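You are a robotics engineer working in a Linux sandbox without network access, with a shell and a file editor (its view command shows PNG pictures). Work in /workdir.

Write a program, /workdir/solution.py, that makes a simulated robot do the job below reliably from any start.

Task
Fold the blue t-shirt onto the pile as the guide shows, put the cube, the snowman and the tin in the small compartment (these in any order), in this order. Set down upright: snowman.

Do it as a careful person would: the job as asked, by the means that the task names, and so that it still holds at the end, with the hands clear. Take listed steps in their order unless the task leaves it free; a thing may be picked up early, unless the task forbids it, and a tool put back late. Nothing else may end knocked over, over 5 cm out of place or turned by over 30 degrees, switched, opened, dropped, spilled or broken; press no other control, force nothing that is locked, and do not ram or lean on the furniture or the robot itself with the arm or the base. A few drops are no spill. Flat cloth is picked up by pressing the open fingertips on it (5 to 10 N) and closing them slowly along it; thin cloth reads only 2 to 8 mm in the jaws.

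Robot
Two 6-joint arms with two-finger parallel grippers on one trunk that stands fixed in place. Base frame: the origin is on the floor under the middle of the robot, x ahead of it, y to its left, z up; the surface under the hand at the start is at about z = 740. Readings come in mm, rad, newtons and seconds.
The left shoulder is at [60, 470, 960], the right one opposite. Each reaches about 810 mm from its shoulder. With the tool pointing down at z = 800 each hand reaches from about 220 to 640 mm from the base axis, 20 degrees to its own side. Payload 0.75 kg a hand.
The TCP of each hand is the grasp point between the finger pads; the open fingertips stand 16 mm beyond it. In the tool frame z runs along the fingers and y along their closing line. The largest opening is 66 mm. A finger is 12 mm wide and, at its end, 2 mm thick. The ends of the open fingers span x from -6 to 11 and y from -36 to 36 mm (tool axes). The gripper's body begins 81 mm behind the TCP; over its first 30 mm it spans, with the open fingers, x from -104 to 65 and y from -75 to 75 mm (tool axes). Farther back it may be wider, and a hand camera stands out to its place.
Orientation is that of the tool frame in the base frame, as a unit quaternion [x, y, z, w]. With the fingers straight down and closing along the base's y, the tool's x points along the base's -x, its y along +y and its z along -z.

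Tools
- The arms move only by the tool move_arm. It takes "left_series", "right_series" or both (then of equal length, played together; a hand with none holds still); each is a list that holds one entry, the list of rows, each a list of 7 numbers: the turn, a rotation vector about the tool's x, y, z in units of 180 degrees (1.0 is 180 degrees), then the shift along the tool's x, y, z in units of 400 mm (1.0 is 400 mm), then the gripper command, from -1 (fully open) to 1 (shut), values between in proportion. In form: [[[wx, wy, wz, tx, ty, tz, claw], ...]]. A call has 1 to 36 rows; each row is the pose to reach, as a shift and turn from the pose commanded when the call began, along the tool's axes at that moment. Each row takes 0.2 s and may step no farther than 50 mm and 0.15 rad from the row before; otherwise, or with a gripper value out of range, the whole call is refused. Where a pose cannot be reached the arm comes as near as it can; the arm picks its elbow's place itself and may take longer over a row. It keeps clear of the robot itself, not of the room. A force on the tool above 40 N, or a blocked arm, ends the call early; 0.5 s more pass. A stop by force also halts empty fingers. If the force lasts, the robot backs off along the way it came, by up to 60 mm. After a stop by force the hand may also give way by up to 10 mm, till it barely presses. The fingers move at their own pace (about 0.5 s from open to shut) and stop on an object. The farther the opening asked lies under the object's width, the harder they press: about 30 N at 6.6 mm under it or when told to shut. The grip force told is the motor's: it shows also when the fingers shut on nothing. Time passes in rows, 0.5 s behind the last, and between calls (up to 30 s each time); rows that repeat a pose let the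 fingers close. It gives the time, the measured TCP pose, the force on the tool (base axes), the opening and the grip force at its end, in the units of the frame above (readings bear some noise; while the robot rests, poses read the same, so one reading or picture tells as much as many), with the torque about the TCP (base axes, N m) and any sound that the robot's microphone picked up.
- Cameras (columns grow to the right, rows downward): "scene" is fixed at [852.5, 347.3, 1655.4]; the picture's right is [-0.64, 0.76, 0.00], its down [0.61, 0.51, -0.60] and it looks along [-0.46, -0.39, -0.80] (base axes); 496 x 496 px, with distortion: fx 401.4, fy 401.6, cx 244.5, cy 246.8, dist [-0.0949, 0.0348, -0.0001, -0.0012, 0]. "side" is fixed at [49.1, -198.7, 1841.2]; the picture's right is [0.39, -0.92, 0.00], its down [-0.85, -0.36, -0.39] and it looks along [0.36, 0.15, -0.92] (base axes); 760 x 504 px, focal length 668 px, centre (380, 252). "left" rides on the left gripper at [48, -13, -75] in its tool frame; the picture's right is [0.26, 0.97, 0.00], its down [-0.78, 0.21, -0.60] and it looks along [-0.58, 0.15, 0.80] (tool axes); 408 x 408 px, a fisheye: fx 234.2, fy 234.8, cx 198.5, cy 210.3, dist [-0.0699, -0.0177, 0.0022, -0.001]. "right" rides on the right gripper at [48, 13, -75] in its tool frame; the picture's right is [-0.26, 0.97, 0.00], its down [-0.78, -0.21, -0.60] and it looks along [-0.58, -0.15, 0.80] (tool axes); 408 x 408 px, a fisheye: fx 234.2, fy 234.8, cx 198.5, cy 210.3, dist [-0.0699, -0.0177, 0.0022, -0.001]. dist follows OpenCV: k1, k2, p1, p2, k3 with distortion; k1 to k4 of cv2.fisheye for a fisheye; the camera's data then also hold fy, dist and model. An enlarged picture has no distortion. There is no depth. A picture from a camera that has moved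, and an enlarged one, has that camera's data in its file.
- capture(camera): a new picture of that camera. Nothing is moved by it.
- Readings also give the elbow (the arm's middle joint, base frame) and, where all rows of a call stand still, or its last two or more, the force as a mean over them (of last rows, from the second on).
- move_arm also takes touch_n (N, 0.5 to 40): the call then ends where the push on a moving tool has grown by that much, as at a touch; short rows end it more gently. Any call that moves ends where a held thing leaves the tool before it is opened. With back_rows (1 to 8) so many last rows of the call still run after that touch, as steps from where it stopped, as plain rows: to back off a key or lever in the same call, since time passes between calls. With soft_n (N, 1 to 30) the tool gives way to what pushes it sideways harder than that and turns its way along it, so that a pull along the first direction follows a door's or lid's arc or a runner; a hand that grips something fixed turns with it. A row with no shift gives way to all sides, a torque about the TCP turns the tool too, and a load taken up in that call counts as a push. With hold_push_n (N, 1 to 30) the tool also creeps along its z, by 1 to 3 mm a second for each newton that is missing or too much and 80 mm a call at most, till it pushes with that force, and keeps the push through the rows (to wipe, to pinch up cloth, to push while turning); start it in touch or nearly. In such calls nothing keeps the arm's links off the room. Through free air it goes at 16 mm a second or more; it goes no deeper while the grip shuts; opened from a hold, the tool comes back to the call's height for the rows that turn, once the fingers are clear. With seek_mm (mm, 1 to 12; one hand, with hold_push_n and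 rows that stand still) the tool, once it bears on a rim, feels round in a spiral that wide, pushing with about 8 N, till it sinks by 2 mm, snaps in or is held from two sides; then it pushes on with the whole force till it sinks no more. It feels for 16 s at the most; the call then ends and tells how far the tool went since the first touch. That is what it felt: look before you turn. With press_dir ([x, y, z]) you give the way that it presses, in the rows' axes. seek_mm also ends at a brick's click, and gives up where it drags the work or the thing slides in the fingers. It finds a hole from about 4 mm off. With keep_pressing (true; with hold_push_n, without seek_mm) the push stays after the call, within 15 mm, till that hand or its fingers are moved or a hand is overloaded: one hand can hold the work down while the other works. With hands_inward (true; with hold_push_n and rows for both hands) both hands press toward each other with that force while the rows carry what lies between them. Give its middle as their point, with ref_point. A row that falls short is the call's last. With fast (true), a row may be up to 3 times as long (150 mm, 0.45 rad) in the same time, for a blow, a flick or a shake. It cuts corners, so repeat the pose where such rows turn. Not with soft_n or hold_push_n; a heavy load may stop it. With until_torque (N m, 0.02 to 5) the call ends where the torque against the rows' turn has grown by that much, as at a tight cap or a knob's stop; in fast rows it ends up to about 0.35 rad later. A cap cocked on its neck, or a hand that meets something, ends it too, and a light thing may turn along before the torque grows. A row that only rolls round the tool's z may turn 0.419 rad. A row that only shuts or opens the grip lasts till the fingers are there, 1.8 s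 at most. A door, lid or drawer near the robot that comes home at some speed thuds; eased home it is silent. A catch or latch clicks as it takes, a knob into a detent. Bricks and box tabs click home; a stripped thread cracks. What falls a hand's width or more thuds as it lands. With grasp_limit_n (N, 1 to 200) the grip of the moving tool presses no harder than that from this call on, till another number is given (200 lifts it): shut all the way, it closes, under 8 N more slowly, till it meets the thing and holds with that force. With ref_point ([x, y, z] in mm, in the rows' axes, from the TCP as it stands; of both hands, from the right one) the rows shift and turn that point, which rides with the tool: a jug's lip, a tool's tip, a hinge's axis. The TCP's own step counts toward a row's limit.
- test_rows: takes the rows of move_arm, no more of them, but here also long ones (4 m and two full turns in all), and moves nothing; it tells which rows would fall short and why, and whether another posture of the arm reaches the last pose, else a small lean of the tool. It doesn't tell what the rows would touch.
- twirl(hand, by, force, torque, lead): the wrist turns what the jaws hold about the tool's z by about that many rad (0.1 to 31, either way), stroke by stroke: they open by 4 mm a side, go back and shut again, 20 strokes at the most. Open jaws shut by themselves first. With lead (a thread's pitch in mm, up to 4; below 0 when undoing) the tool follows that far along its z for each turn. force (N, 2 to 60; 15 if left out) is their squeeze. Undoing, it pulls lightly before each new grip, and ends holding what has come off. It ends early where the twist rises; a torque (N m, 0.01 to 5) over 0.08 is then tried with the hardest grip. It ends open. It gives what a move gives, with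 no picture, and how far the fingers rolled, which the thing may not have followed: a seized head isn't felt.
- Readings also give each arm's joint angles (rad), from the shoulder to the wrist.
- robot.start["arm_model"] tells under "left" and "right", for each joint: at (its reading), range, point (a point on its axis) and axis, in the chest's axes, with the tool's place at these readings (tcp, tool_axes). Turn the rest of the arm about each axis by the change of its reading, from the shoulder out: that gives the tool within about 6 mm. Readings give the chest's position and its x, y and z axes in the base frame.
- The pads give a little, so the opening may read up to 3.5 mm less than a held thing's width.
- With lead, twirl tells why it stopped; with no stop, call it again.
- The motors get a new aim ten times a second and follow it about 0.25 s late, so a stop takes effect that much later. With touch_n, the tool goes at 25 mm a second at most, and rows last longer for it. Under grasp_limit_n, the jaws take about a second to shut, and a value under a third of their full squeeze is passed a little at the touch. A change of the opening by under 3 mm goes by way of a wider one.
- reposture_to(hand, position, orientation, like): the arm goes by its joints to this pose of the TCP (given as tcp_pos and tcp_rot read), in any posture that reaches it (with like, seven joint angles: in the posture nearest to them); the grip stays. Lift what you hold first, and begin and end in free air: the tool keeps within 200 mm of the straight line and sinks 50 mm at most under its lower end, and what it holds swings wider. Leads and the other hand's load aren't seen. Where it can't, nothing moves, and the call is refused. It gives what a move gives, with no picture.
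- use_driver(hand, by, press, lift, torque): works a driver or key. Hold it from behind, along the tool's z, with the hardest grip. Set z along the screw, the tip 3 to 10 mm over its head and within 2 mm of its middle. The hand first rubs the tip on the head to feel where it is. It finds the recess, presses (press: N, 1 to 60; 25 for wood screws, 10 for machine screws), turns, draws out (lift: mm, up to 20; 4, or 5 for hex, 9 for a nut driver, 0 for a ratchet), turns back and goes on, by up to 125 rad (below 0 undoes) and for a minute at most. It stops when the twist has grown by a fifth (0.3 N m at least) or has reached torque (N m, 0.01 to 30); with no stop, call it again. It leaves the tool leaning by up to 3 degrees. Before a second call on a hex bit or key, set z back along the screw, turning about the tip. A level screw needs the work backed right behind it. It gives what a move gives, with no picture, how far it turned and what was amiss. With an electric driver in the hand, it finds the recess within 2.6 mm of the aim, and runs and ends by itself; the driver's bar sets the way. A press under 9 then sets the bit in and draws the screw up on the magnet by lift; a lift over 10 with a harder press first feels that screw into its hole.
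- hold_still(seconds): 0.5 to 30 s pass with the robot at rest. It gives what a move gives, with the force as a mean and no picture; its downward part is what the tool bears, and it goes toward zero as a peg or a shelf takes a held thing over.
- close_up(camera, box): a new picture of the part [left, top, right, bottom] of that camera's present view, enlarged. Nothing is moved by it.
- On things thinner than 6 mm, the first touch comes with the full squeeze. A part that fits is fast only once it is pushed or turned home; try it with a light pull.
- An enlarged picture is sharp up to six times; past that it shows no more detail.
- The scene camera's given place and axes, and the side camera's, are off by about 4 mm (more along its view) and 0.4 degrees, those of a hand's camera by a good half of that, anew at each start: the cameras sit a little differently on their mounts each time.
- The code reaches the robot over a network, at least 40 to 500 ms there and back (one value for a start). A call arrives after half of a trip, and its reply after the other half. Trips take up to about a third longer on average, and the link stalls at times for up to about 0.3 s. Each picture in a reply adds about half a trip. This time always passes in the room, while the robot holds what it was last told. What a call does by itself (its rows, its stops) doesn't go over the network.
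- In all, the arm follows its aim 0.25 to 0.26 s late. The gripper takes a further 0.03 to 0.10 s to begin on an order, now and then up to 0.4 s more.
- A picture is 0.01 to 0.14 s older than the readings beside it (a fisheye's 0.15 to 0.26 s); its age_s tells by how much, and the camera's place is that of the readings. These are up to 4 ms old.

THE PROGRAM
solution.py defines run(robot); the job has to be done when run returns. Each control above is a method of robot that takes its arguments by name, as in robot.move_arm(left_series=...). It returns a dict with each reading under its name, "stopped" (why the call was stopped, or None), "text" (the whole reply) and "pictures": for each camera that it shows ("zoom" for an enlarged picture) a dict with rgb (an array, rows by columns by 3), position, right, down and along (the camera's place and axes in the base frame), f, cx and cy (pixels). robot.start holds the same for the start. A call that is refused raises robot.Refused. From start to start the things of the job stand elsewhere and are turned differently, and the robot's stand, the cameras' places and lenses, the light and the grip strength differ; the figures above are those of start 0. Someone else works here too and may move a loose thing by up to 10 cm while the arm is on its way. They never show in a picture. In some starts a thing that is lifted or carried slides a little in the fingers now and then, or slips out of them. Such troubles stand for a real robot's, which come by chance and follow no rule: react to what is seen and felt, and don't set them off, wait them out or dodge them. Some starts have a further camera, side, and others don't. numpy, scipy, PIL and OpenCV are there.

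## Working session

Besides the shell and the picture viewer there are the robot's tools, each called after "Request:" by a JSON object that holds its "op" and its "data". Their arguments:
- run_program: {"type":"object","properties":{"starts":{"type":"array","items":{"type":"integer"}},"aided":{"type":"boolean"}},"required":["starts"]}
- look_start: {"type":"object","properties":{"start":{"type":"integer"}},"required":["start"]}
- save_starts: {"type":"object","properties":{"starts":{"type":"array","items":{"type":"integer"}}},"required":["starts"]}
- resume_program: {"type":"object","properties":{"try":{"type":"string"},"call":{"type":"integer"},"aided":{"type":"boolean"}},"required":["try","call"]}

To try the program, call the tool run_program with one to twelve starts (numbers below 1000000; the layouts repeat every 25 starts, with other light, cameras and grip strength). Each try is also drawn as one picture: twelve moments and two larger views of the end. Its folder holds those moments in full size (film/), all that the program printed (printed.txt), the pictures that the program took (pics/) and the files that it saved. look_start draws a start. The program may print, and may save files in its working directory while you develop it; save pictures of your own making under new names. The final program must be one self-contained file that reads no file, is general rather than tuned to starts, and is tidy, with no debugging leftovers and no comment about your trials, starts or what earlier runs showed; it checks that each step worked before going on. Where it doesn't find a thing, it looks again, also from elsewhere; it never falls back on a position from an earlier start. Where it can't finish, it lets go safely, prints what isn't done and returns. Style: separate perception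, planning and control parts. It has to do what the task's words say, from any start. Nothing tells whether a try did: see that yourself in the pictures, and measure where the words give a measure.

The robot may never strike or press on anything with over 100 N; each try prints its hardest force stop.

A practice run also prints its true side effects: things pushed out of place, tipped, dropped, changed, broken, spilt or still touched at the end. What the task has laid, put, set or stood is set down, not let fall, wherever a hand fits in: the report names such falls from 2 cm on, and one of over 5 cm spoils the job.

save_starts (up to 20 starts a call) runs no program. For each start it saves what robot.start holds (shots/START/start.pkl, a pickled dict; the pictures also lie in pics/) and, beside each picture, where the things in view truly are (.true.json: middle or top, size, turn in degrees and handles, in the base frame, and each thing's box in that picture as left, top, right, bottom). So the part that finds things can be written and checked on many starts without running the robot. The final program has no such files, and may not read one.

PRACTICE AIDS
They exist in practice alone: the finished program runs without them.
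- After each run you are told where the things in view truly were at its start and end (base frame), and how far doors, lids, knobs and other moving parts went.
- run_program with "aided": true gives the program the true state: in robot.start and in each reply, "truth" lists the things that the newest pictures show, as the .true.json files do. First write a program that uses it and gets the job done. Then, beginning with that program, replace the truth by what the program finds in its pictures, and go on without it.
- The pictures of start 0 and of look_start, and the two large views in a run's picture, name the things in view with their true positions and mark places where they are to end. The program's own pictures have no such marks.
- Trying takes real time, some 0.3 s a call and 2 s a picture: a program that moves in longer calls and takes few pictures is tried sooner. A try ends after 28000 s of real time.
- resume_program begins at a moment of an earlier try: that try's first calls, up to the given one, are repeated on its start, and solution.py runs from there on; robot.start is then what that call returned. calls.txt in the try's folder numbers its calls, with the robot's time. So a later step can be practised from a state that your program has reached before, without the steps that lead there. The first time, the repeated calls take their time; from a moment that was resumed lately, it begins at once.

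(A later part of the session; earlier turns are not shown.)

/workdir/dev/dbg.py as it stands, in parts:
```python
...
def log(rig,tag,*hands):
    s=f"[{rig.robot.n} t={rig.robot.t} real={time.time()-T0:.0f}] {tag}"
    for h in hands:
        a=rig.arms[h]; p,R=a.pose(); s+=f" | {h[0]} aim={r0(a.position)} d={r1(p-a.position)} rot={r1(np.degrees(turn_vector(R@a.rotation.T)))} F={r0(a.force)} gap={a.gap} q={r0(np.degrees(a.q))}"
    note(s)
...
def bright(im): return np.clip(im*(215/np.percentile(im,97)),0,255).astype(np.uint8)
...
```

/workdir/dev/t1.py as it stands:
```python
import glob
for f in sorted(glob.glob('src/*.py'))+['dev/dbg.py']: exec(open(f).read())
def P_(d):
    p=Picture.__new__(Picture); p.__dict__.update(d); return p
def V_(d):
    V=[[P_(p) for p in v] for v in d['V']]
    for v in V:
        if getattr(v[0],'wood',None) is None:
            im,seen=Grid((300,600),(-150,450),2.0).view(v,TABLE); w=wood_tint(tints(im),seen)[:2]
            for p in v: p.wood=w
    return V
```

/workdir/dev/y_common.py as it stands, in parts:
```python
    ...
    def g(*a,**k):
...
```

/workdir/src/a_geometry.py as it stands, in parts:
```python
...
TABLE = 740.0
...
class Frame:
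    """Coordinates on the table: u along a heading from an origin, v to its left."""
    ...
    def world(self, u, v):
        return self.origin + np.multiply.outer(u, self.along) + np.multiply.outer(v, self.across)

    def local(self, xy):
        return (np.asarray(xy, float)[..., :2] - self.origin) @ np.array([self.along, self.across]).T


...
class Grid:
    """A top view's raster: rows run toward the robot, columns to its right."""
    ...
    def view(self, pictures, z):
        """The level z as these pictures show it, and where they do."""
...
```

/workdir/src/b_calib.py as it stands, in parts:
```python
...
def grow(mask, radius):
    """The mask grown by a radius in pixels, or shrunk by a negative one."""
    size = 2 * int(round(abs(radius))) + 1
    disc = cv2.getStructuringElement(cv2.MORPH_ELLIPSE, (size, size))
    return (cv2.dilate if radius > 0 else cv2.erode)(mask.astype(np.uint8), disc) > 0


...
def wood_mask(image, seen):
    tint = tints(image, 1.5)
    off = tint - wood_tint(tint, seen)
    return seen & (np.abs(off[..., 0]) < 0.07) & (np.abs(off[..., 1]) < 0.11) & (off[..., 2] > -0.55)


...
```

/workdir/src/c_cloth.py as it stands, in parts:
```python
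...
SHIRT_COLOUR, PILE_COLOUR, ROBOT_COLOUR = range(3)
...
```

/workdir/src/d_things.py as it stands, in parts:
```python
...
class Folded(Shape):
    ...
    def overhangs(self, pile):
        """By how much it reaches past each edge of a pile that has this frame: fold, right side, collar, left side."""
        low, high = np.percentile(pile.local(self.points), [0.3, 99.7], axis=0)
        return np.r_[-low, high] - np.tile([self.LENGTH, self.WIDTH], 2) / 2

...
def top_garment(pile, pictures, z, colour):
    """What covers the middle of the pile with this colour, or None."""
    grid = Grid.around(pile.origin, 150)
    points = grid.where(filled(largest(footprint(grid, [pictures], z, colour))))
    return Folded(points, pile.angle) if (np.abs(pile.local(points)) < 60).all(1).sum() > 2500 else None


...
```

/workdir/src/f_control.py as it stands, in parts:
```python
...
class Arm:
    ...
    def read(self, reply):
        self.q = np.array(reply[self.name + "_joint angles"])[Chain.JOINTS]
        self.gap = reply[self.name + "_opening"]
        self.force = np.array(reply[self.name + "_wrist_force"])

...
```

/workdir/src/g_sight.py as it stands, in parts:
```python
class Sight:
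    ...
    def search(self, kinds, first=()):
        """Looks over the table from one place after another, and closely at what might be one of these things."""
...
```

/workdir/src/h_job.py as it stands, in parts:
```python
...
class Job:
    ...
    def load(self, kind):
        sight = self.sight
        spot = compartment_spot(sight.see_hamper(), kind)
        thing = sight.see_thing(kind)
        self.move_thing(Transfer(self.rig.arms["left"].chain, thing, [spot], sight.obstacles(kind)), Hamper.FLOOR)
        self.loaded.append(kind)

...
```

```bash
cd /workdir && cat > dev/v25.py <<'E'
exec(open('dev/t1.py').read())
import pickle
out=[]
for f in ('021_start102/look015','021_start102/look017','020_start115/look014','020_start115/look016'):
    d=pickle.load(open(f'runs/{f}.pkl','rb')); V=V_(d); g=Grid((180,680),(280,660),2.0); im,seen=g.view(V[0],TABLE); m=wood_mask(im,seen)
    free=grow(m,-20); a=bright(im); b=a.copy(); b[~m]=(255,0,0); b[free]=(0,255,0); out.append(np.vstack([a,b])); print(V[0][0].position.round())
cv2.imwrite('tmp/m.png',cv2.resize(np.hstack(out)[...,::-1],None,fx=1.6,fy=1.6))
E
python3 dev/v25.py
```

```text
[ 453.  448. 1163.]
[ 452.  449. 1164.]
[ 443.  446. 1160.]
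[ 444.  446. 1160.]
```

View /workdir/tmp/m.png

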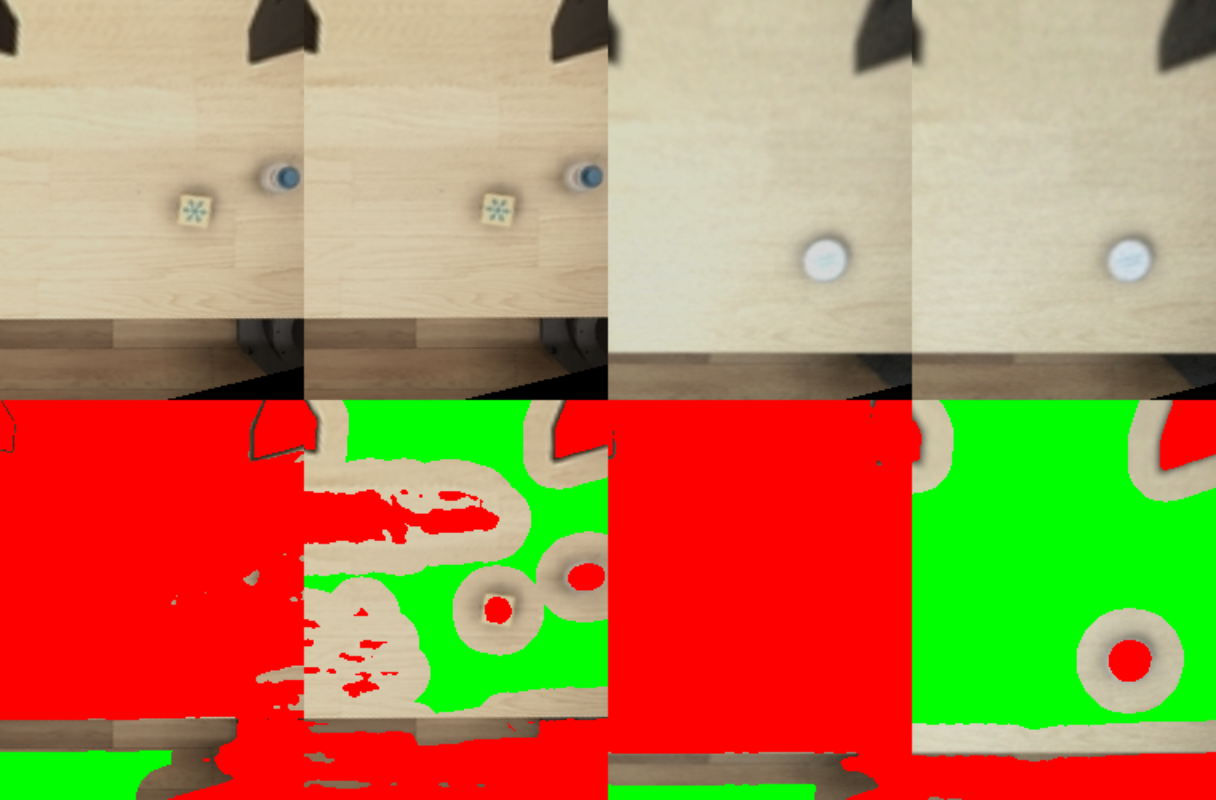

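```bash
cd /workdir && cat > dev/v26.py <<'E'
import pickle,glob,re,sys,numpy as np
rows=[]
for d in sorted(sum([glob.glob(f'runs/{r}_start*') for r in sys.argv[1].split(',')],[])):
    for l in open(d+'/log.txt'):
        m=re.match(r'pile\d look (\d+) over (\[.*?\]) angle (\S+) fill (\S+).*top (\S+)',l)
        if m:
            T=pickle.load(open(f'{d}/look{int(m.group(1)):03d}.pkl','rb'))['things']; t=T['blue baby t-shirt']; p=T['folded teal baby t-shirt']
            if not rows: print(t,p,T['folded red baby t-shirt'],sep='\n')
            a=np.radians(p['yaw']+90); R=np.array([[np.cos(a),np.sin(a)],[-np.sin(a),np.cos(a)]])
            L=lambda x:(np.array(x)[...,:2]-p['centre'][:2])@R.T
            c=L(t['corners']); o=np.array(eval(m.group(2))); mine=(o[2:]-o[:2])/2
            rows.append([*L(t['centre']),*(c.max(0)+c.min(0))/2,*np.ptp(c,axis=0),*mine,*(o[2:]+o[:2]+(178,163)),*L(t['neck']),float(m.group(3)),t['top_z']])
            print(d[5:8],d[-3:],np.round(rows[-1]).astype(int),t.get('size'))
print('centre uv, box mid uv, box size, mine mid, mine size, neck, angle, top'); print(np.median(rows,0).round(1))
E
python3 dev/v26.py 019,020,021
```

```text
{'name': 'blue baby t-shirt', 'centre': [411.0, -225.0, 793.0], 'corners': [[327.0, -131.0, 789.0], [335.0, -307.0, 796.0], [491.0, -301.0, 775.0], [467.0, -133.0, 796.0]], 'top_z': 827.0, 'own_corners': [[345.0, -288.0, 781.0], [325.0, -139.0, 794.0], [417.0, -180.0, 790.0], [429.0, -257.0, 789.0]], 'lies_open': 0.31, 'neck': [316.0, -231.0, 798.0]}
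{'name': 'folded teal baby t-shirt', 'centre': [414.0, -207.0, 774.0], 'size': [163.0, 178.0, 20.0], 'yaw': 89.0, 'tilt': 0, 'foot_top_z': [764.0, 784.0]}
{'name': 'folded red baby t-shirt', 'centre': [406.0, -210.0, 754.0], 'size': [163.0, 178.0, 20.0], 'yaw': 86.0, 'tilt': 0, 'foot_top_z': [742.0, 766.0]}
020 104 [  3  18   5  13 167 176 -15   0 170 188  98  26   0 827] None
020 115 [  2   0   3   1 164 153   8  -4 171 158  86 -12  -5 815] None
020 119 [ 11   0  14  -1 145 151  12   0 162 163  86   0   1 816] None
020 121 [ -6  -9   0  -5 159 140   4  -6 167 152  79  -6  -2 819] None
020 122 [  2   6   4   5 165 174   4  -1 161 183  74  12   3 815] None
020 124 [  0   8   2   6 152 171   4   8 161 177  85   0  -3 817] None
021 100 [ -4   7  -1   6 162 172   6   2 167 181  80  -4  -5 815] None
021 101 [ -6   2  -2   6 153 174   0   0 161 178  59 -15   4 814] None
021 103 [ -6   7  -9   7 150 161   0  -2 168 164  67  12  -1 818] None
021 107 [-10  22  -7  20 149 162  -2  14 165 167  71  14  -4 819] None
021 108 [ -6  16  -2  14 156 163   2   5 160 181  73  16  -4 813] None
021 109 [-12   8 -13   2 163 185  -5   4 168 184  73  -3  -3 814] None
021 112 [-17 -17  -4 -12 194 227  -6  -8 180 203  77  12  19 824] None
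021 116 [ -9   6  -6  10 164 160  -2   6 171 165  76  -5  -5 815] None
021 123 [-14 -12  -1 -10 158 148   1 -10 166 177  69 -10   3 821] None
centre uv, box mid uv, box size, mine mid, mine size, neck, angle, top
[-6.000e+00  6.000e+00 -1.200e+00  6.000e+00  1.593e+02  1.628e+02
  1.000e+00 -5.000e-01  1.670e+02  1.770e+02  7.610e+01  0.000e+00
 -2.000e+00  8.160e+02]
```

```bash
cd /workdir && cat > dev/v27.py <<'E'
exec(open('dev/t1.py').read())
import pickle,re,sys
rows=[]
for d in sorted(sum([glob.glob(f'runs/{r}_start*') for r in sys.argv[1].split(',')],[])):
    txt=open(d+'/log.txt').read(); m=re.search(r'pile0 look (\d+)',txt)
    if not m: continue
    k=int(m.group(1)); hs=re.findall(r'hamper look(\d+) \[(.*?)\]',txt[:m.start()])
    load=lambda k: pickle.load(open(f'{d}/look{int(k):03d}.pkl','rb'))
    pose=lambda s: (lambda a: Frame(a[:2],a[2]))(np.array(eval(s),float))
    H0,H1=pose(hs[-3][1]),pose(hs[-1][1]); D0,D1=load(hs[-3][0]),load(k)
    top=top_garment(Frame(H0.world(-48,0),H0.angle),V_(D0)[0],776,PILE_COLOUR)
    if top is None: print(d,'none'); continue
    pile=Frame(H1.world(*H0.local(top.frame.origin)),H1.angle+top.frame.angle-H0.angle)
    T=D1['things']; t=T['blue baby t-shirt']; p=T['folded teal baby t-shirt']; F=Frame(p['centre'][:2],p['yaw']+90); c=F.local(np.array(t['corners']))
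    h=T.get('brown gift hamper'); Hf=Frame(h['centre'][:2],h['yaw']+90)
    V=V_(D1)[0]; r=[*(H0.local(top.frame.origin)-Hf.local(p['centre'])),top.length,top.width,*pile.local(V[0].position)]
    for z in (790,798,806):
        o=top_garment(pile,V,z,SHIRT_COLOUR).overhangs(pile); r+=[*((o[2:]-o[:2])/2-(c.max(0)+c.min(0))/2),*(o[2:]+o[:2]+(178,163)-np.ptp(c,axis=0))]
    rows.append(r); print(d[5:8],d[-3:],np.round(r).astype(int))
np.set_printoptions(suppress=True); print(np.median(rows,0).round(1))
E
python3 dev/v27.py 020,021
```

```text
020 104 [  1   9 163 155   4  -5 -20 -13   6  15 -20 -13   2  11 -19 -13  -2   6]
020 115 [  3   1 163 157  55  -9   5  -5  11   7   6  -5   7   3   7  -5   3  -1]
020 119 [  2   0 161 155  56  -8  -2   1  20  15  -1   0  16  11   0   0  12   7]
020 121 [  3   1 164 156  56 -10   2   0   9  15   4   0   6  11   5   0   2   7]
020 122 [  1   3 164 156  55  -8  -1  -6  -1  13   0  -6  -5   9   2  -6  -9   4]
020 124 [  3  -2 161 155  52  -5   2   2  12   9   3   2   9   5   4   1   5   1]
021 100 [ -3   3 162 155  51  -5   7  -3   8  12   8  -3   4   8   9  -3   0   4]
021 101 [ -3   2 162 155  59  -8   2  -8  11   8   3  -8   7   3   5  -8   3  -1]
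021 103 [ -2   6 164 156  55 -12   7  -9  20   6   9 -10  16   3  10 -10  13  -1]
021 107 [ -1   7 164 155  59  -9   4  -6  20   7   5  -7  16   3   7  -7  12  -1]
021 108 [ -2   5 162 155  55  -5   2  -9   7  22   3  -9   3  18   4 -10   0  14]
021 109 [ -4  -2 162 157  56  -5   7   3   8   2   8   2   4  -2  10   2   0  -7]
021 112 [ -2   1 163 156  57 -14  -3   5 -11 -21  -1   4 -15 -26   0   4 -19 -31]
021 116 [ -2   2 165 158  53  -6   4  -4  11   7   5  -4   6   3   7  -5   2   0]
021 123 [ -6  10 163 157  57  -6   2   1  11  32   3   1   6  29   4   1   3  24]
[ -1.6   2.  163.3 155.6  55.4  -7.8   1.9  -4.   10.6   9.1   3.3  -4.1
   6.1   5.    4.8  -4.6   2.3   0.8]
```

```bash
cd /workdir && cat src/e_plan0.py src/f_control.py; cat dev/ed.py; sed -n 1,25p dev/dry21.py
```

```text
# ======================================================================================================================
# Planning: postures
# ======================================================================================================================

ROW_SECONDS, ROW_EASY_TURN = 0.2, 0.135


class Step:
    """A waypoint of one hand. What is left out stays as it is; `press` is the force to bear on what lies below."""

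    def __init__(self, position=None, rotation=None, opening=None, press=0.0, speed=230.0, seconds=0.0):
        self.position = None if position is None else np.array(position, float)
        self.rotation, self.opening, self.press, self.speed, self.seconds = rotation, opening, press, speed, seconds


def bearing(chain, position):
    """The heading from an arm's shoulder to a point."""
    return heading(np.asarray(position)[:2] - chain.shoulder[:2])


def posture_guess(chain, position, rotation):
    """Joint angles with the elbow up, near those for this pose."""
    toward, sense = bearing(chain, position), chain.axes[0, 2]
    yaw = heading(-left_of(rotation[:2, 1]))
    return np.array([sense * np.radians(toward), 0.3, 1.6, 0.0, 1.1, -sense * np.radians(wrap(yaw - toward))])


def hidden_share(chain, q, eye, points):
    """The share of the points that an arm in this posture hides from the eye."""
    tip, rot, _, joints = chain.forward(q)
    body = tip - 125 * rot[:, 2]
    parts = [(joints[0] - 60 * UP, joints[1], 70), (joints[1], joints[2], 55), (joints[2], joints[4], 55),
             (joints[4], body, 70), (body, body - 50 * rot[:, 0], 90), (body, tip, 45)]
    rays = unit(points - eye)
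    hidden = np.zeros(len(points), bool)
    for a, b, radius in parts:
        offsets = np.linspace(a, b, 8) - eye
        hidden |= ((offsets ** 2).sum(1) - (rays @ offsets.T) ** 2 < radius ** 2).any(1)
    return hidden.mean()


def rest_pose(chain, hand, eye, points):
    """A pose beside the work from which the arm hides the least of these points."""
    bearings = (0, 30, 60, 90, 115) if hand == "left" else (0, 20, 40)
    options = []
    for toward in bearings:
        for radius, z in ((250, 940), (430, 920)):
            position = at(chain.shoulder[:2] + radius * direction(toward), z)
            q = chain.inverse(position, tool(toward), posture_guess(chain, position, tool(toward)))
            options.append((hidden_share(chain, q, eye, points) + abs(toward) * 2e-4, position, tool(toward)))
    return min(options, key=lambda option: option[0])[1:]


def clearance(arms, poses):
    """The room between the two arms at these poses, given by hand."""
    (a, a_radii), (b, b_radii) = [arms[hand].chain.balls(*poses[hand]) for hand in HANDS]
    return (np.linalg.norm(a[:, None] - b, axis=-1) - a_radii[:, None] - b_radii).min()


def kept_apart(arms, ways, room=14.0):
    """Tips the hands of two lists of Steps away from each other wherever they would come too close."""
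    for pair in zip(*[ways[hand] for hand in HANDS]):
        axis = at(left_of(unit((pair[0].position - pair[1].position)[:2])), 0)
        for angle in np.radians(np.arange(0, 25, 1.0)):
            poses = {hand: (step.position, turn(SIDE[hand] * angle * axis) @ step.rotation)
                     for hand, step in zip(HANDS, pair)}
            if clearance(arms, poses) > room:
                break
        for hand, step in zip(HANDS, pair):
            step.rotation = poses[hand][1]
    return ways


def leaned(chain, position, rotation):
    """The rotation, pitched about its closing line just as far as the arm needs to reach the position."""
    options = [rotation @ turn([0, np.radians(sense * lean), 0]) for lean in np.arange(0, 46, 2.5) for sense in (-1, 1)]
    strains = chain.strain(np.asarray(position, float), np.array(options)[:, :, 2])
    return options[np.maximum(strains, 0).argmin()]


def tilted(chain, position, yaw, lean=0.0):
    """The hand at this yaw, leaning away from its shoulder by as near to `lean` as the arm can."""
    toward = direction(bearing(chain, position))
    leans = np.radians(np.arange(-15.0, 80.0, 0.5))
    strains = chain.strain(np.asarray(position, float), np.c_[np.outer(np.sin(leans), toward), -np.cos(leans)])
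    best = leans[(np.maximum(strains, 0) + 0.01 * np.abs(leans - np.radians(lean))).argmin()]
    return turn(-best * at(left_of(toward), 0)) @ tool(yaw)


def eased(chain, position, rotation):
    """The rotation, tipped toward or away from the shoulder just as far as the arm needs to reach the position."""
    axis = at(left_of(direction(bearing(chain, position))), 0)
    angles = np.radians([sense * angle for angle in np.arange(0, 50, 1.5) for sense in (-1, 1)])
    options = np.array([turn(angle * axis) @ rotation for angle in angles])
    return options[np.maximum(chain.strain(np.asarray(position, float), options[:, :, 2]), 0).argmin()]


def reachable(chain, position, rotation, **more):
    """The Step to a pose; where tipping the hand is not enough to reach it, it lies a little nearer to the shoulder."""
    for nearer in range(0, 31, 3):
        place = position + nearer * unit(chain.shoulder - position) * (1, 1, 0)
        step = Step(place, eased(chain, place, rotation), **more)
        if chain.strain(place, step.rotation[:, 2]) <= 0 or norm(place - chain.shoulder) < 600:
            break
    return step


def yaw_of(rotation):
    """The yaw that a leaning hand has once it is set upright."""
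    axis = np.cross(rotation[:, 2], -UP)
    return heading(-(turn(unit(axis) * np.arccos(np.clip(-rotation[2, 2], -1, 1))) @ rotation)[:, 0])


def lean_of(rotation):
    return float(np.degrees(np.arccos(np.clip(-rotation[2, 2], -1, 1))))


class Grip:
    """Where to take hold: the point, the heading to close along and how far that may be off, and the opening.

    With `scoop` the fingers slant toward that heading by so many degrees, with `pitch` across it. The hand goes on to
    `end` as it closes.
    """

    def __init__(self, point, closing, opening, slack=20.0, z=TABLE + 2, scoop=0.0, pitch=0.0, yaw=None):
        self.point, self.closing, self.opening = np.array(point[:2], float), closing, opening
        self.slack, self.z, self.scoop, self.pitch, self.yaw = slack, z, scoop, pitch, yaw
        self.end, self.inward, self.rotation = self.point, np.zeros(2), None

    @classmethod
    def on_edge(cls, edge, inward, bite, margin=7.0, **more):
        """One finger lands `bite` inside a cloth's edge and stays there while the other sweeps the edge up to it."""
        grip = cls(edge + (bite - margin) / 2 * inward, heading(inward), bite + margin, **more)
        grip.opening /= np.cos(np.radians(grip.scoop))
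        grip.end, grip.inward = edge + (bite - 2) * inward, inward
        return grip

    def deeper(self):
        """The same grip with a larger bite."""
        grip, sweeps = copy.copy(self), norm(self.end - self.point) > 0
        grip.point, grip.end = self.point + (5 if sweeps else 9) * self.inward, self.end + 9 * self.inward
        grip.opening = min(self.opening + 8, OPEN)
        return grip

    def options(self, chain, guide):
        """Rotations of the hand for this grip, the best first, each with its cost."""
        position, options = at(self.point, self.z), []
        pitches = np.arange(-35.0, 46.0, 5.0)
        for offset in np.arange(-self.slack, self.slack + 1, 5.0):
            slant = turn(-np.radians(self.scoop) * at(direction(self.closing + offset + 90), 0))
            for yaw in (self.closing + offset + 90, self.closing + offset - 90):
                if self.yaw is not None and abs(wrap(yaw - self.yaw)) > 90:
                    continue
                roll = abs(wrap(yaw - bearing(chain, position)))
                fingers = np.c_[np.outer(np.sin(np.radians(pitches)), direction(yaw)), -np.cos(np.radians(pitches))]
                for pitch, strain in zip(pitches, chain.strain(position, fingers @ slant.T)):
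                    cost = 20 * max(strain, 0) + 0.4 * abs(pitch - self.pitch) + 0.5 * abs(offset) + 0.15 * roll
                    options.append((cost + 3 * max(0, roll - 120), yaw, pitch, slant))
        options.sort(key=lambda option: option[0])
        options = [(cost, slant @ tool(yaw, pitch)) for cost, yaw, pitch, slant in options[:150]]
        return [(cost + 3 * max(-guide.room(*chain.balls(position, rotation)), 0), rotation)
                for cost, rotation in options]


def orient_grips(arms, grips, guide):
    """Gives each Grip its rotation, such that two hands stay clear of each other. Returns the cost."""
    options = {hand: grip.options(arms[hand].chain, guide) for hand, grip in grips.items()}
    if len(grips) == 1:
        (hand, grip), = grips.items()
        cost, grip.rotation = min(options[hand], key=lambda option: option[0])
        return cost
    balls = {hand: [arms[hand].chain.balls(at(grips[hand].end, grips[hand].z), rotation) for _, rotation in choice]
             for hand, choice in options.items()}
    left, right = [np.array([centres for centres, _ in balls[hand]], np.float32) for hand in HANDS]
    radii = balls["left"][0][1]
    rooms = np.array([(np.linalg.norm(one[:, None] - right[:, None], axis=-1) - radii[:, None] - radii).min((1, 2))
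                      for one in left])
    costs = np.add.outer(*[[cost for cost, _ in options[hand]] for hand in HANDS]) + 8 * np.maximum(18 - rooms, 0)
    for hand, index in zip(HANDS, np.unravel_index(costs.argmin(), costs.shape)):
        grips[hand].rotation = options[hand][index][1]
    return costs.min()


def glide_steps(arms, ways, speed, lean):
    """One Step a row for each hand along its way, a list of (position, yaw); the hands lean as their reach asks."""
    count = max(map(len, ways.values()))
    marks = np.linspace(0, count, 12 * count + 1)
    poses, cost = {}, np.full(len(marks) - 1, 1e-6)
    for hand, way in ways.items():
        arm = arms[hand]
        knots = np.array([[*arm.position, yaw_of(arm.rotation)]] + [[*position, yaw] for position, yaw in way])
        toward = np.array([bearing(arm.chain, knot) for knot in knots])
        knots[:, 3] = toward + wrap(knots[:, 3] - toward)
        path = np.array([np.interp(marks, np.arange(len(knots)), column) for column in knots.T]).T
        shifts = np.linalg.norm(np.diff(path[:, :3], axis=0), axis=1)
        rotations = [tilted(arm.chain, point[:3], point[3], lean) for point in path]
        mismatch = turn_vector(rotations[0].T @ arm.rotation)
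        fading = np.clip(1 - np.r_[0, np.cumsum(shifts + 1e-3)] / min(90.0, shifts.sum() + 1e-3), 0, 1)
        rotations = [rotation @ turn(share * mismatch) for rotation, share in zip(rotations, fading)]
        turns = np.array([norm(turn_vector(a.T @ b)) for a, b in zip(rotations, rotations[1:])])
        cost = np.maximum(cost, np.maximum(shifts / (speed * ROW_SECONDS), turns / ROW_EASY_TURN))
        poses[hand] = path[:, :3], rotations
    clock = np.r_[0, np.cumsum(cost)]
    ticks = np.interp(np.linspace(0, clock[-1], int(np.ceil(clock[-1])) + 1)[1:], clock, np.arange(len(marks)))
    steps = {hand: [] for hand in ways}
    for tick in ticks:
        k = min(int(tick), len(marks) - 2)
        for hand, (path, rotations) in poses.items():
            rotation = rotations[k] @ turn((tick - k) * turn_vector(rotations[k].T @ rotations[k + 1]))
            steps[hand].append(Step(path[k] + (tick - k) * (path[k + 1] - path[k]), rotation))
    return steps


def view_pose(chain, target, height, closest=150.0, guide=None):
    """A pose from which the hand's camera looks down on the target, past the fingers, as steeply as it can."""
    toward = bearing(chain, target)
    for back in np.arange(closest, 600, 10.0):
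        eye = at(np.asarray(target)[:2] - back * direction(toward), TABLE + height)
        rotation = tool(toward, np.degrees(np.arctan2(back, height)) - 5)
        position = eye - rotation @ (48, 0, -91)
        clear = guide is None or guide.room(*chain.balls(position, rotation)) > 15
        if clear and chain.strain(position, rotation[:, 2]) < -8:
            break
    return position, rotation


def calibration_poses(chain, hand):
    """Varied poses low over the table, from which the hand's camera sees bare wood."""
    poses = []
    for x, y, z, twist, pitch in ((400, 230, 900, 0, 0), (320, 190, 880, -65, 0), (480, 170, 890, 10, 30),
                                  (430, 110, 880, 70, 0), (330, 0, 880, -40, 25), (470, 40, 890, 20, 35),
                                  (380, 90, 870, -70, 10), (520, 260, 890, 55, 15)):
        position = np.array([x, SIDE[hand] * y, z], float)
        rotation = tool(bearing(chain, position) + SIDE[hand] * twist, pitch)
        poses.append((position, leaned(chain, position, rotation)))
    return poses


# ======================================================================================================================
# Control
# ======================================================================================================================

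class Arm:
    """Turns true poses of one hand into commands, making up for the sag and the friction of its soft joints."""

    FRICTION = np.radians([0.17, 0.74, 0.58, 0.08, 0.15, 0.46])
    COMPLIANCE = np.array([2.5, 2.0, 4.5, 40.0, 25.0, 40.0]) * 1e-3
    DROOP = np.radians([0.0, 0.2, -0.4, 0.0, 0.0, 0.0])
    REVERSAL = np.radians(0.15)

    def __init__(self, name, start):
        self.name = name
        self.chain = Chain(start["arm_model"][name], np.array(start["chest position"]))
        self.read(start)
        self.calibration = Calibration(self.chain, self.q, Picture(start["pictures"][name]))
        self.opening, self.least_gap, self.synced = self.gap, None, False
        self.restart()

    def read(self, reply):
        self.q = np.array(reply[self.name + "_joint angles"])[Chain.JOINTS]
        self.gap = reply[self.name + "_opening"]
        self.force = np.array(reply[self.name + "_wrist_force"])

    def sag(self, q):
        return self.DROOP + self.COMPLIANCE * self.chain.weight_torques(q)

    def restart(self):
        """Takes the present readings for the aim, when the last command is not known."""
        self.aim_q, self.sliding, self.trim, self.press = self.q.copy(), np.zeros(6), np.zeros(6), 0.0
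        self.position, self.rotation = self.pose()
        self.command = self.chain.forward(self.q - self.sag(self.q))[:2]

    def pose(self):
        return self.calibration.pose(self.q)

    def aim(self, position, rotation, press):
        """The command that takes the hand on to this pose."""
        q = self.calibration.readings(position, rotation, self.aim_q)
        self.sliding = np.clip(self.sliding + (q - self.aim_q) / self.REVERSAL, -1, 1)
        self.aim_q, self.position, self.rotation, self.press = q, position, rotation, press
        lead = self.FRICTION * self.sliding - self.sag(q) + self.trim
        if press:
            lead -= self.COMPLIANCE * self.chain.jacobian(q)[2][2] * press / 1000
        return self.chain.forward(q + lead)[:2]

    def row(self, command, opening):
        (tip, rot), (new_tip, new_rot) = self.command, command
        shift = (new_tip - TIP * new_rot[:, 2] - tip + TIP * rot[:, 2]) @ rot
        claw = np.clip(1 - 2 * opening / OPEN, -1, 1)
        return [float(v) for v in (*turn_vector(rot.T @ new_rot) / np.pi, *shift / 400, claw)]


class Rig:
    """Both arms and the cameras."""

    ROW_SHIFT, ROW_TURN, CALL_ROWS = 49.0, 0.147, 36

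    def __init__(self, robot):
        self.robot = robot
        self.arms = {hand: Arm(hand, robot.start) for hand in HANDS}
        self.scene = Picture(robot.start["pictures"]["scene"])
        self.hand_cameras = {hand: Picture(robot.start["pictures"][hand]) for hand in HANDS}
        self.table, self.wood, self.guide = TableMap(), {}, None

    def call(self, control, **arguments):
        """Uses one of the robot's controls, and keeps the arms' readings."""
        try:
            reply = getattr(self.robot, control)(**arguments)
        except self.robot.Refused as refusal:
            for arm in self.arms.values():
                arm.restart()
                arm.synced = False
            raise Trouble(f"{control} was refused: {refusal}") from refusal
        if control not in ("capture", "close_up"):
            for arm in self.arms.values():
                arm.read(reply)
        return reply

    def wait(self, seconds=0.5):
        self.call("hold_still", seconds=seconds)

    def swing(self, hand, position, rotation):
        """Goes by the joints to a pose in free air. After it the arm's command is known exactly."""
        arm = self.arms[hand]
        q = arm.calibration.readings(np.array(position, float), rotation, posture_guess(arm.chain, position, rotation))
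        tip, rot = arm.chain.forward(q - arm.sag(q))[:2]
        self.call("reposture_to", hand=hand, position=(tip - TIP * rot[:, 2]).tolist(),
                  orientation=Rotation.from_matrix(rot).as_quat().tolist(), like=np.insert(q, 2, 0.0).tolist())
        arm.restart()
        arm.command, arm.synced = (tip, rot), True

    def move(self, ease=True, **steps):
        """Plays one Step or a list of them for each hand named; the hands pass their n-th steps together."""
        steps = {hand: way if isinstance(way, list) else [way] for hand, way in steps.items()}
        count = max(map(len, steps.values()))
        rows = []
        for k in range(count):
            now = {hand: way[k] if k < len(way) else Step(press=way[-1].press) for hand, way in steps.items()}
            rows += self.interpolate(now, ease and k == count - 1)
        while rows:
            rows = self.within_limits(rows)
            rows = rows[self.play(rows[:self.CALL_ROWS]):]

    def travel(self, **steps):
        """Takes empty hands to a Step each: together, or one after the other where they would come too close."""
        def crowding(order):
            poses, total = {hand: (arm.position, arm.rotation) for hand, arm in self.arms.items()}, 0.0
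            for group in order:
                starts = dict(poses)
                for u in np.linspace(0.1, 1, 10):
                    for hand in group:
                        (position, rotation), step = starts[hand], steps[hand]
                        poses[hand] = (position + u * (step.position - position),
                                       rotation @ turn(u * turn_vector(rotation.T @ step.rotation)))
                    total = max(total, 30 - clearance(self.arms, poses))
            return total + 3 * len(order)

        hands = list(steps)
        for group in min([hands], [[hand] for hand in hands], [[hand] for hand in hands[::-1]], key=crowding):
            self.move(**{hand: steps[hand] for hand in group})

    def glide(self, speed=225.0, lean=0.0, then=(), **ways):
        """Takes hands smoothly through lists of (position, yaw) and then through Steps; they lean to keep apart."""
        options = []
        for more in (0, 10, 20, 30, 40):
            steps = glide_steps(self.arms, ways, speed, lean + more)
            options.append((self.least_room(steps), steps))
            if options[-1][0] > 12:
                break
        steps = max(options, key=lambda option: option[0])[1]
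        self.move(not then, **{hand: way + list(then) for hand, way in steps.items()})

    def least_room(self, steps):
        rooms = []
        for row in zip(*steps.values()):
            poses = {hand: (arm.position, arm.rotation) for hand, arm in self.arms.items()}
            poses.update({hand: (step.position, step.rotation) for hand, step in zip(steps, row)})
            rooms.append(clearance(self.arms, poses))
        return min(rooms)

    def interpolate(self, steps, ease):
        spans, count = {}, 1.0
        for hand, step in steps.items():
            arm = self.arms[hand]
            shift = np.zeros(3) if step.position is None else step.position - arm.position
            twist = np.zeros(3) if step.rotation is None else turn_vector(arm.rotation.T @ step.rotation)
            opening = arm.opening if step.opening is None else step.opening
            spans[hand] = arm.position, shift, arm.rotation, twist, arm.opening, opening, arm.press, step.press
            count = max(count, norm(shift) / step.speed / ROW_SECONDS, norm(twist) / ROW_EASY_TURN,
                        step.seconds / ROW_SECONDS)
        count = int(np.ceil(count - 0.05))
        shares = list(np.arange(1, count + 1) / count)
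        if ease and max(norm(span[1]) + 200 * norm(span[3]) for span in spans.values()) > 12 * count:
            shares.insert(-1, 1 - 0.25 / count)
        rows = []
        for u in shares:
            rows.append({})
            for hand, (position, shift, rotation, twist, open_from, open_to, press_from, press_to) in spans.items():
                arm = self.arms[hand]
                arm.opening = open_from + u * (open_to - open_from)
                press = press_from + u * (press_to - press_from)
                rows[-1][hand] = arm.aim(position + u * shift, rotation @ turn(u * twist), press), arm.opening
        return rows

    def within_limits(self, rows):
        """Splits the rows that step farther than the robot allows."""
        last, result = {hand: self.arms[hand].command for hand in rows[0]}, []
        for row in rows:
            moves, parts = {}, 1
            for hand, ((tip, rot), _) in row.items():
                moves[hand] = tip - last[hand][0], turn_vector(last[hand][1].T @ rot)
                shift = moves[hand][0] - TIP * (rot[:, 2] - last[hand][1][:, 2])
                parts = max(parts, norm(shift) / self.ROW_SHIFT, norm(moves[hand][1]) / self.ROW_TURN)
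            parts = int(np.ceil(parts))
            for u in np.arange(1, parts + 1) / parts:
                result.append({hand: ((last[hand][0] + u * shift, last[hand][1] @ turn(u * twist)), row[hand][1])
                               for hand, (shift, twist) in moves.items()})
            last = {hand: row[hand][0] for hand in row}
        return result

    def play(self, rows):
        """Sends rows to the robot and tells how many it got through."""
        arms = [self.arms[hand] for hand in rows[0]]
        series = {arm.name + "_series": [[arm.row(*row[arm.name]) for row in rows]] for arm in arms}
        reply = self.call("move_arm", **series)
        stopped, short = reply["stopped"], re.search(r".*short by.*", reply["text"])
        for arm in arms:
            arm.command = arm.chain.forward(arm.q)[:2] if stopped else rows[-1][arm.name][0]
            arm.synced &= not (stopped or short)
        lost = [arm for arm in self.arms.values() if arm.least_gap is not None and arm.gap < arm.least_gap]
        shifted = re.search(r"row (\d+).*left the tool", stopped or "")
        if not lost and not short and (shifted or not stopped):
            return max(1, int(shifted.group(1))) if shifted else len(rows)
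        self.wait()
        for arm in arms:
            command = arm.command
            arm.restart()
            arm.command = arm.command if short else command
        for arm in lost:
            arm.least_gap = None
        raise Halted(f"the {lost[0].name} hand lost its hold" if lost else stopped or short.group(0))

    def trim(self, *hands):
        """At rest in free air: lets the next commands make up for what the hand is still off its aim."""
        for hand in hands:
            arm = self.arms[hand]
            arm.trim = arm.trim + arm.aim_q - arm.q

    def hand_picture(self, hand, box=None):
        """A picture from a hand at rest, with the camera's true pose."""
        reply = self.call("close_up", camera=hand, box=box) if box else self.call("capture", camera=hand)
        picture = Picture(reply["pictures"]["zoom" if box else hand], self.wood.get(hand))
        picture.position, picture.axes = self.arms[hand].calibration.camera(self.arms[hand].q)
        return picture

    def learn_wood(self, camera, pictures):
        """Notes the tint that bare wood has to a camera."""
        image, seen = Grid((300, 600), (-150, 450), 2.0).view(pictures, TABLE)
        self.wood[camera] = wood_tint(tints(image), seen)[:2]
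        for picture in pictures:
            picture.wood = self.wood[camera]

    def scene_pictures(self, points, tile):
        """Enlarged scene pictures, each of at most `tile` pixels of the whole view, that cover these points."""
        size = np.array(self.scene.rgb.shape[1::-1])
        pixels = np.clip(self.scene.project(points), 0, size - 1)
        low, high = pixels.min(0), pixels.max(0)
        counts = np.maximum(np.ceil((high - low) / tile), 1).astype(int)
        span = max(((high - low) / counts).max(), 40)
        pictures = []
        for cell in np.ndindex(*counts):
            centre = low + (np.array(cell) + 0.5) * (high - low) / counts
            if (np.abs(pixels - centre) <= span / 2 + 1).all(1).any():
                box = np.r_[np.maximum(centre - 0.53 * span, 0), np.minimum(centre + 0.53 * span + 1, size)]
                reply = self.call("close_up", camera="scene", box=[int(v) for v in box])
                pictures.append(Picture(reply["pictures"]["zoom"], self.wood.get("scene")))
        return pictures


class Halted(Trouble):
    """A move that ended early."""


def sub(f,a,b,n=1):
    s=open('/workdir/'+f).read(); assert a in s,(f,a); open('/workdir/'+f,'w').write(s.replace(a,b,n))
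def between(f,a,b,new):
    s=open('/workdir/'+f).read(); i=s.index(a); j=s.index(b,i+1) if b else len(s); open('/workdir/'+f,'w').write(s[:i]+new+s[j:])
exec(open('dev/v18.py').read().split("if __name__")[0]); import collections
st=pickle.load(open('cache/start101.pkl','rb')); rig=type('R',(),{})(); rig.arms={h:Arm(h,st) for h in HANDS}
rig.guide=Guide.__new__(Guide); Frame.__init__(rig.guide,(720,-100),0)
H=Hamper.__new__(Hamper); Frame.__init__(H,(470,-420),0)
job=Job(rig); job.sight=type('S',(),dict(hamper=H,near=280.,middle=np.array([450.,0])))
for key,d in D.items():
    if key[0]!='020' or key[1] not in ('109','113','120','119','114','106'): continue
    s=mk(d); hem=len(s.points)>SPREAD_AREA and s.square_end((222,278),range(0,360,2)); sl=min(len(s.sleeve(i)) for i in (1,-1)) if hem else 0
    n,f,g=job.way_to_spread(s,sl>700 and abs(wrap(s.frame.angle))>140,[]); print(key[1:],n,{h[0]:r0(x.point) for h,x in g.items()},end=' | ')
# reach of the drags
for hand in HANDS:
  for near in (270,325):
    m=-SIDE[hand]; a=rig.arms[hand]
    for x,y,z,yaw in [(150,-170,1130,40),(130,-190,1020,40),(90,-20,860,55),(80,100,752,60),(150,0,1050,50),(130,130,1190,60),(130,170,1080,60),(150,-230,950,35)]:
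        p=np.array([near+x,m*y,z]); R=tilted(a.chain,p,m*yaw); print(r0(lean_of(R)),r0(a.chain.strain(p,R[:,2])),end='; ')
    print()
```

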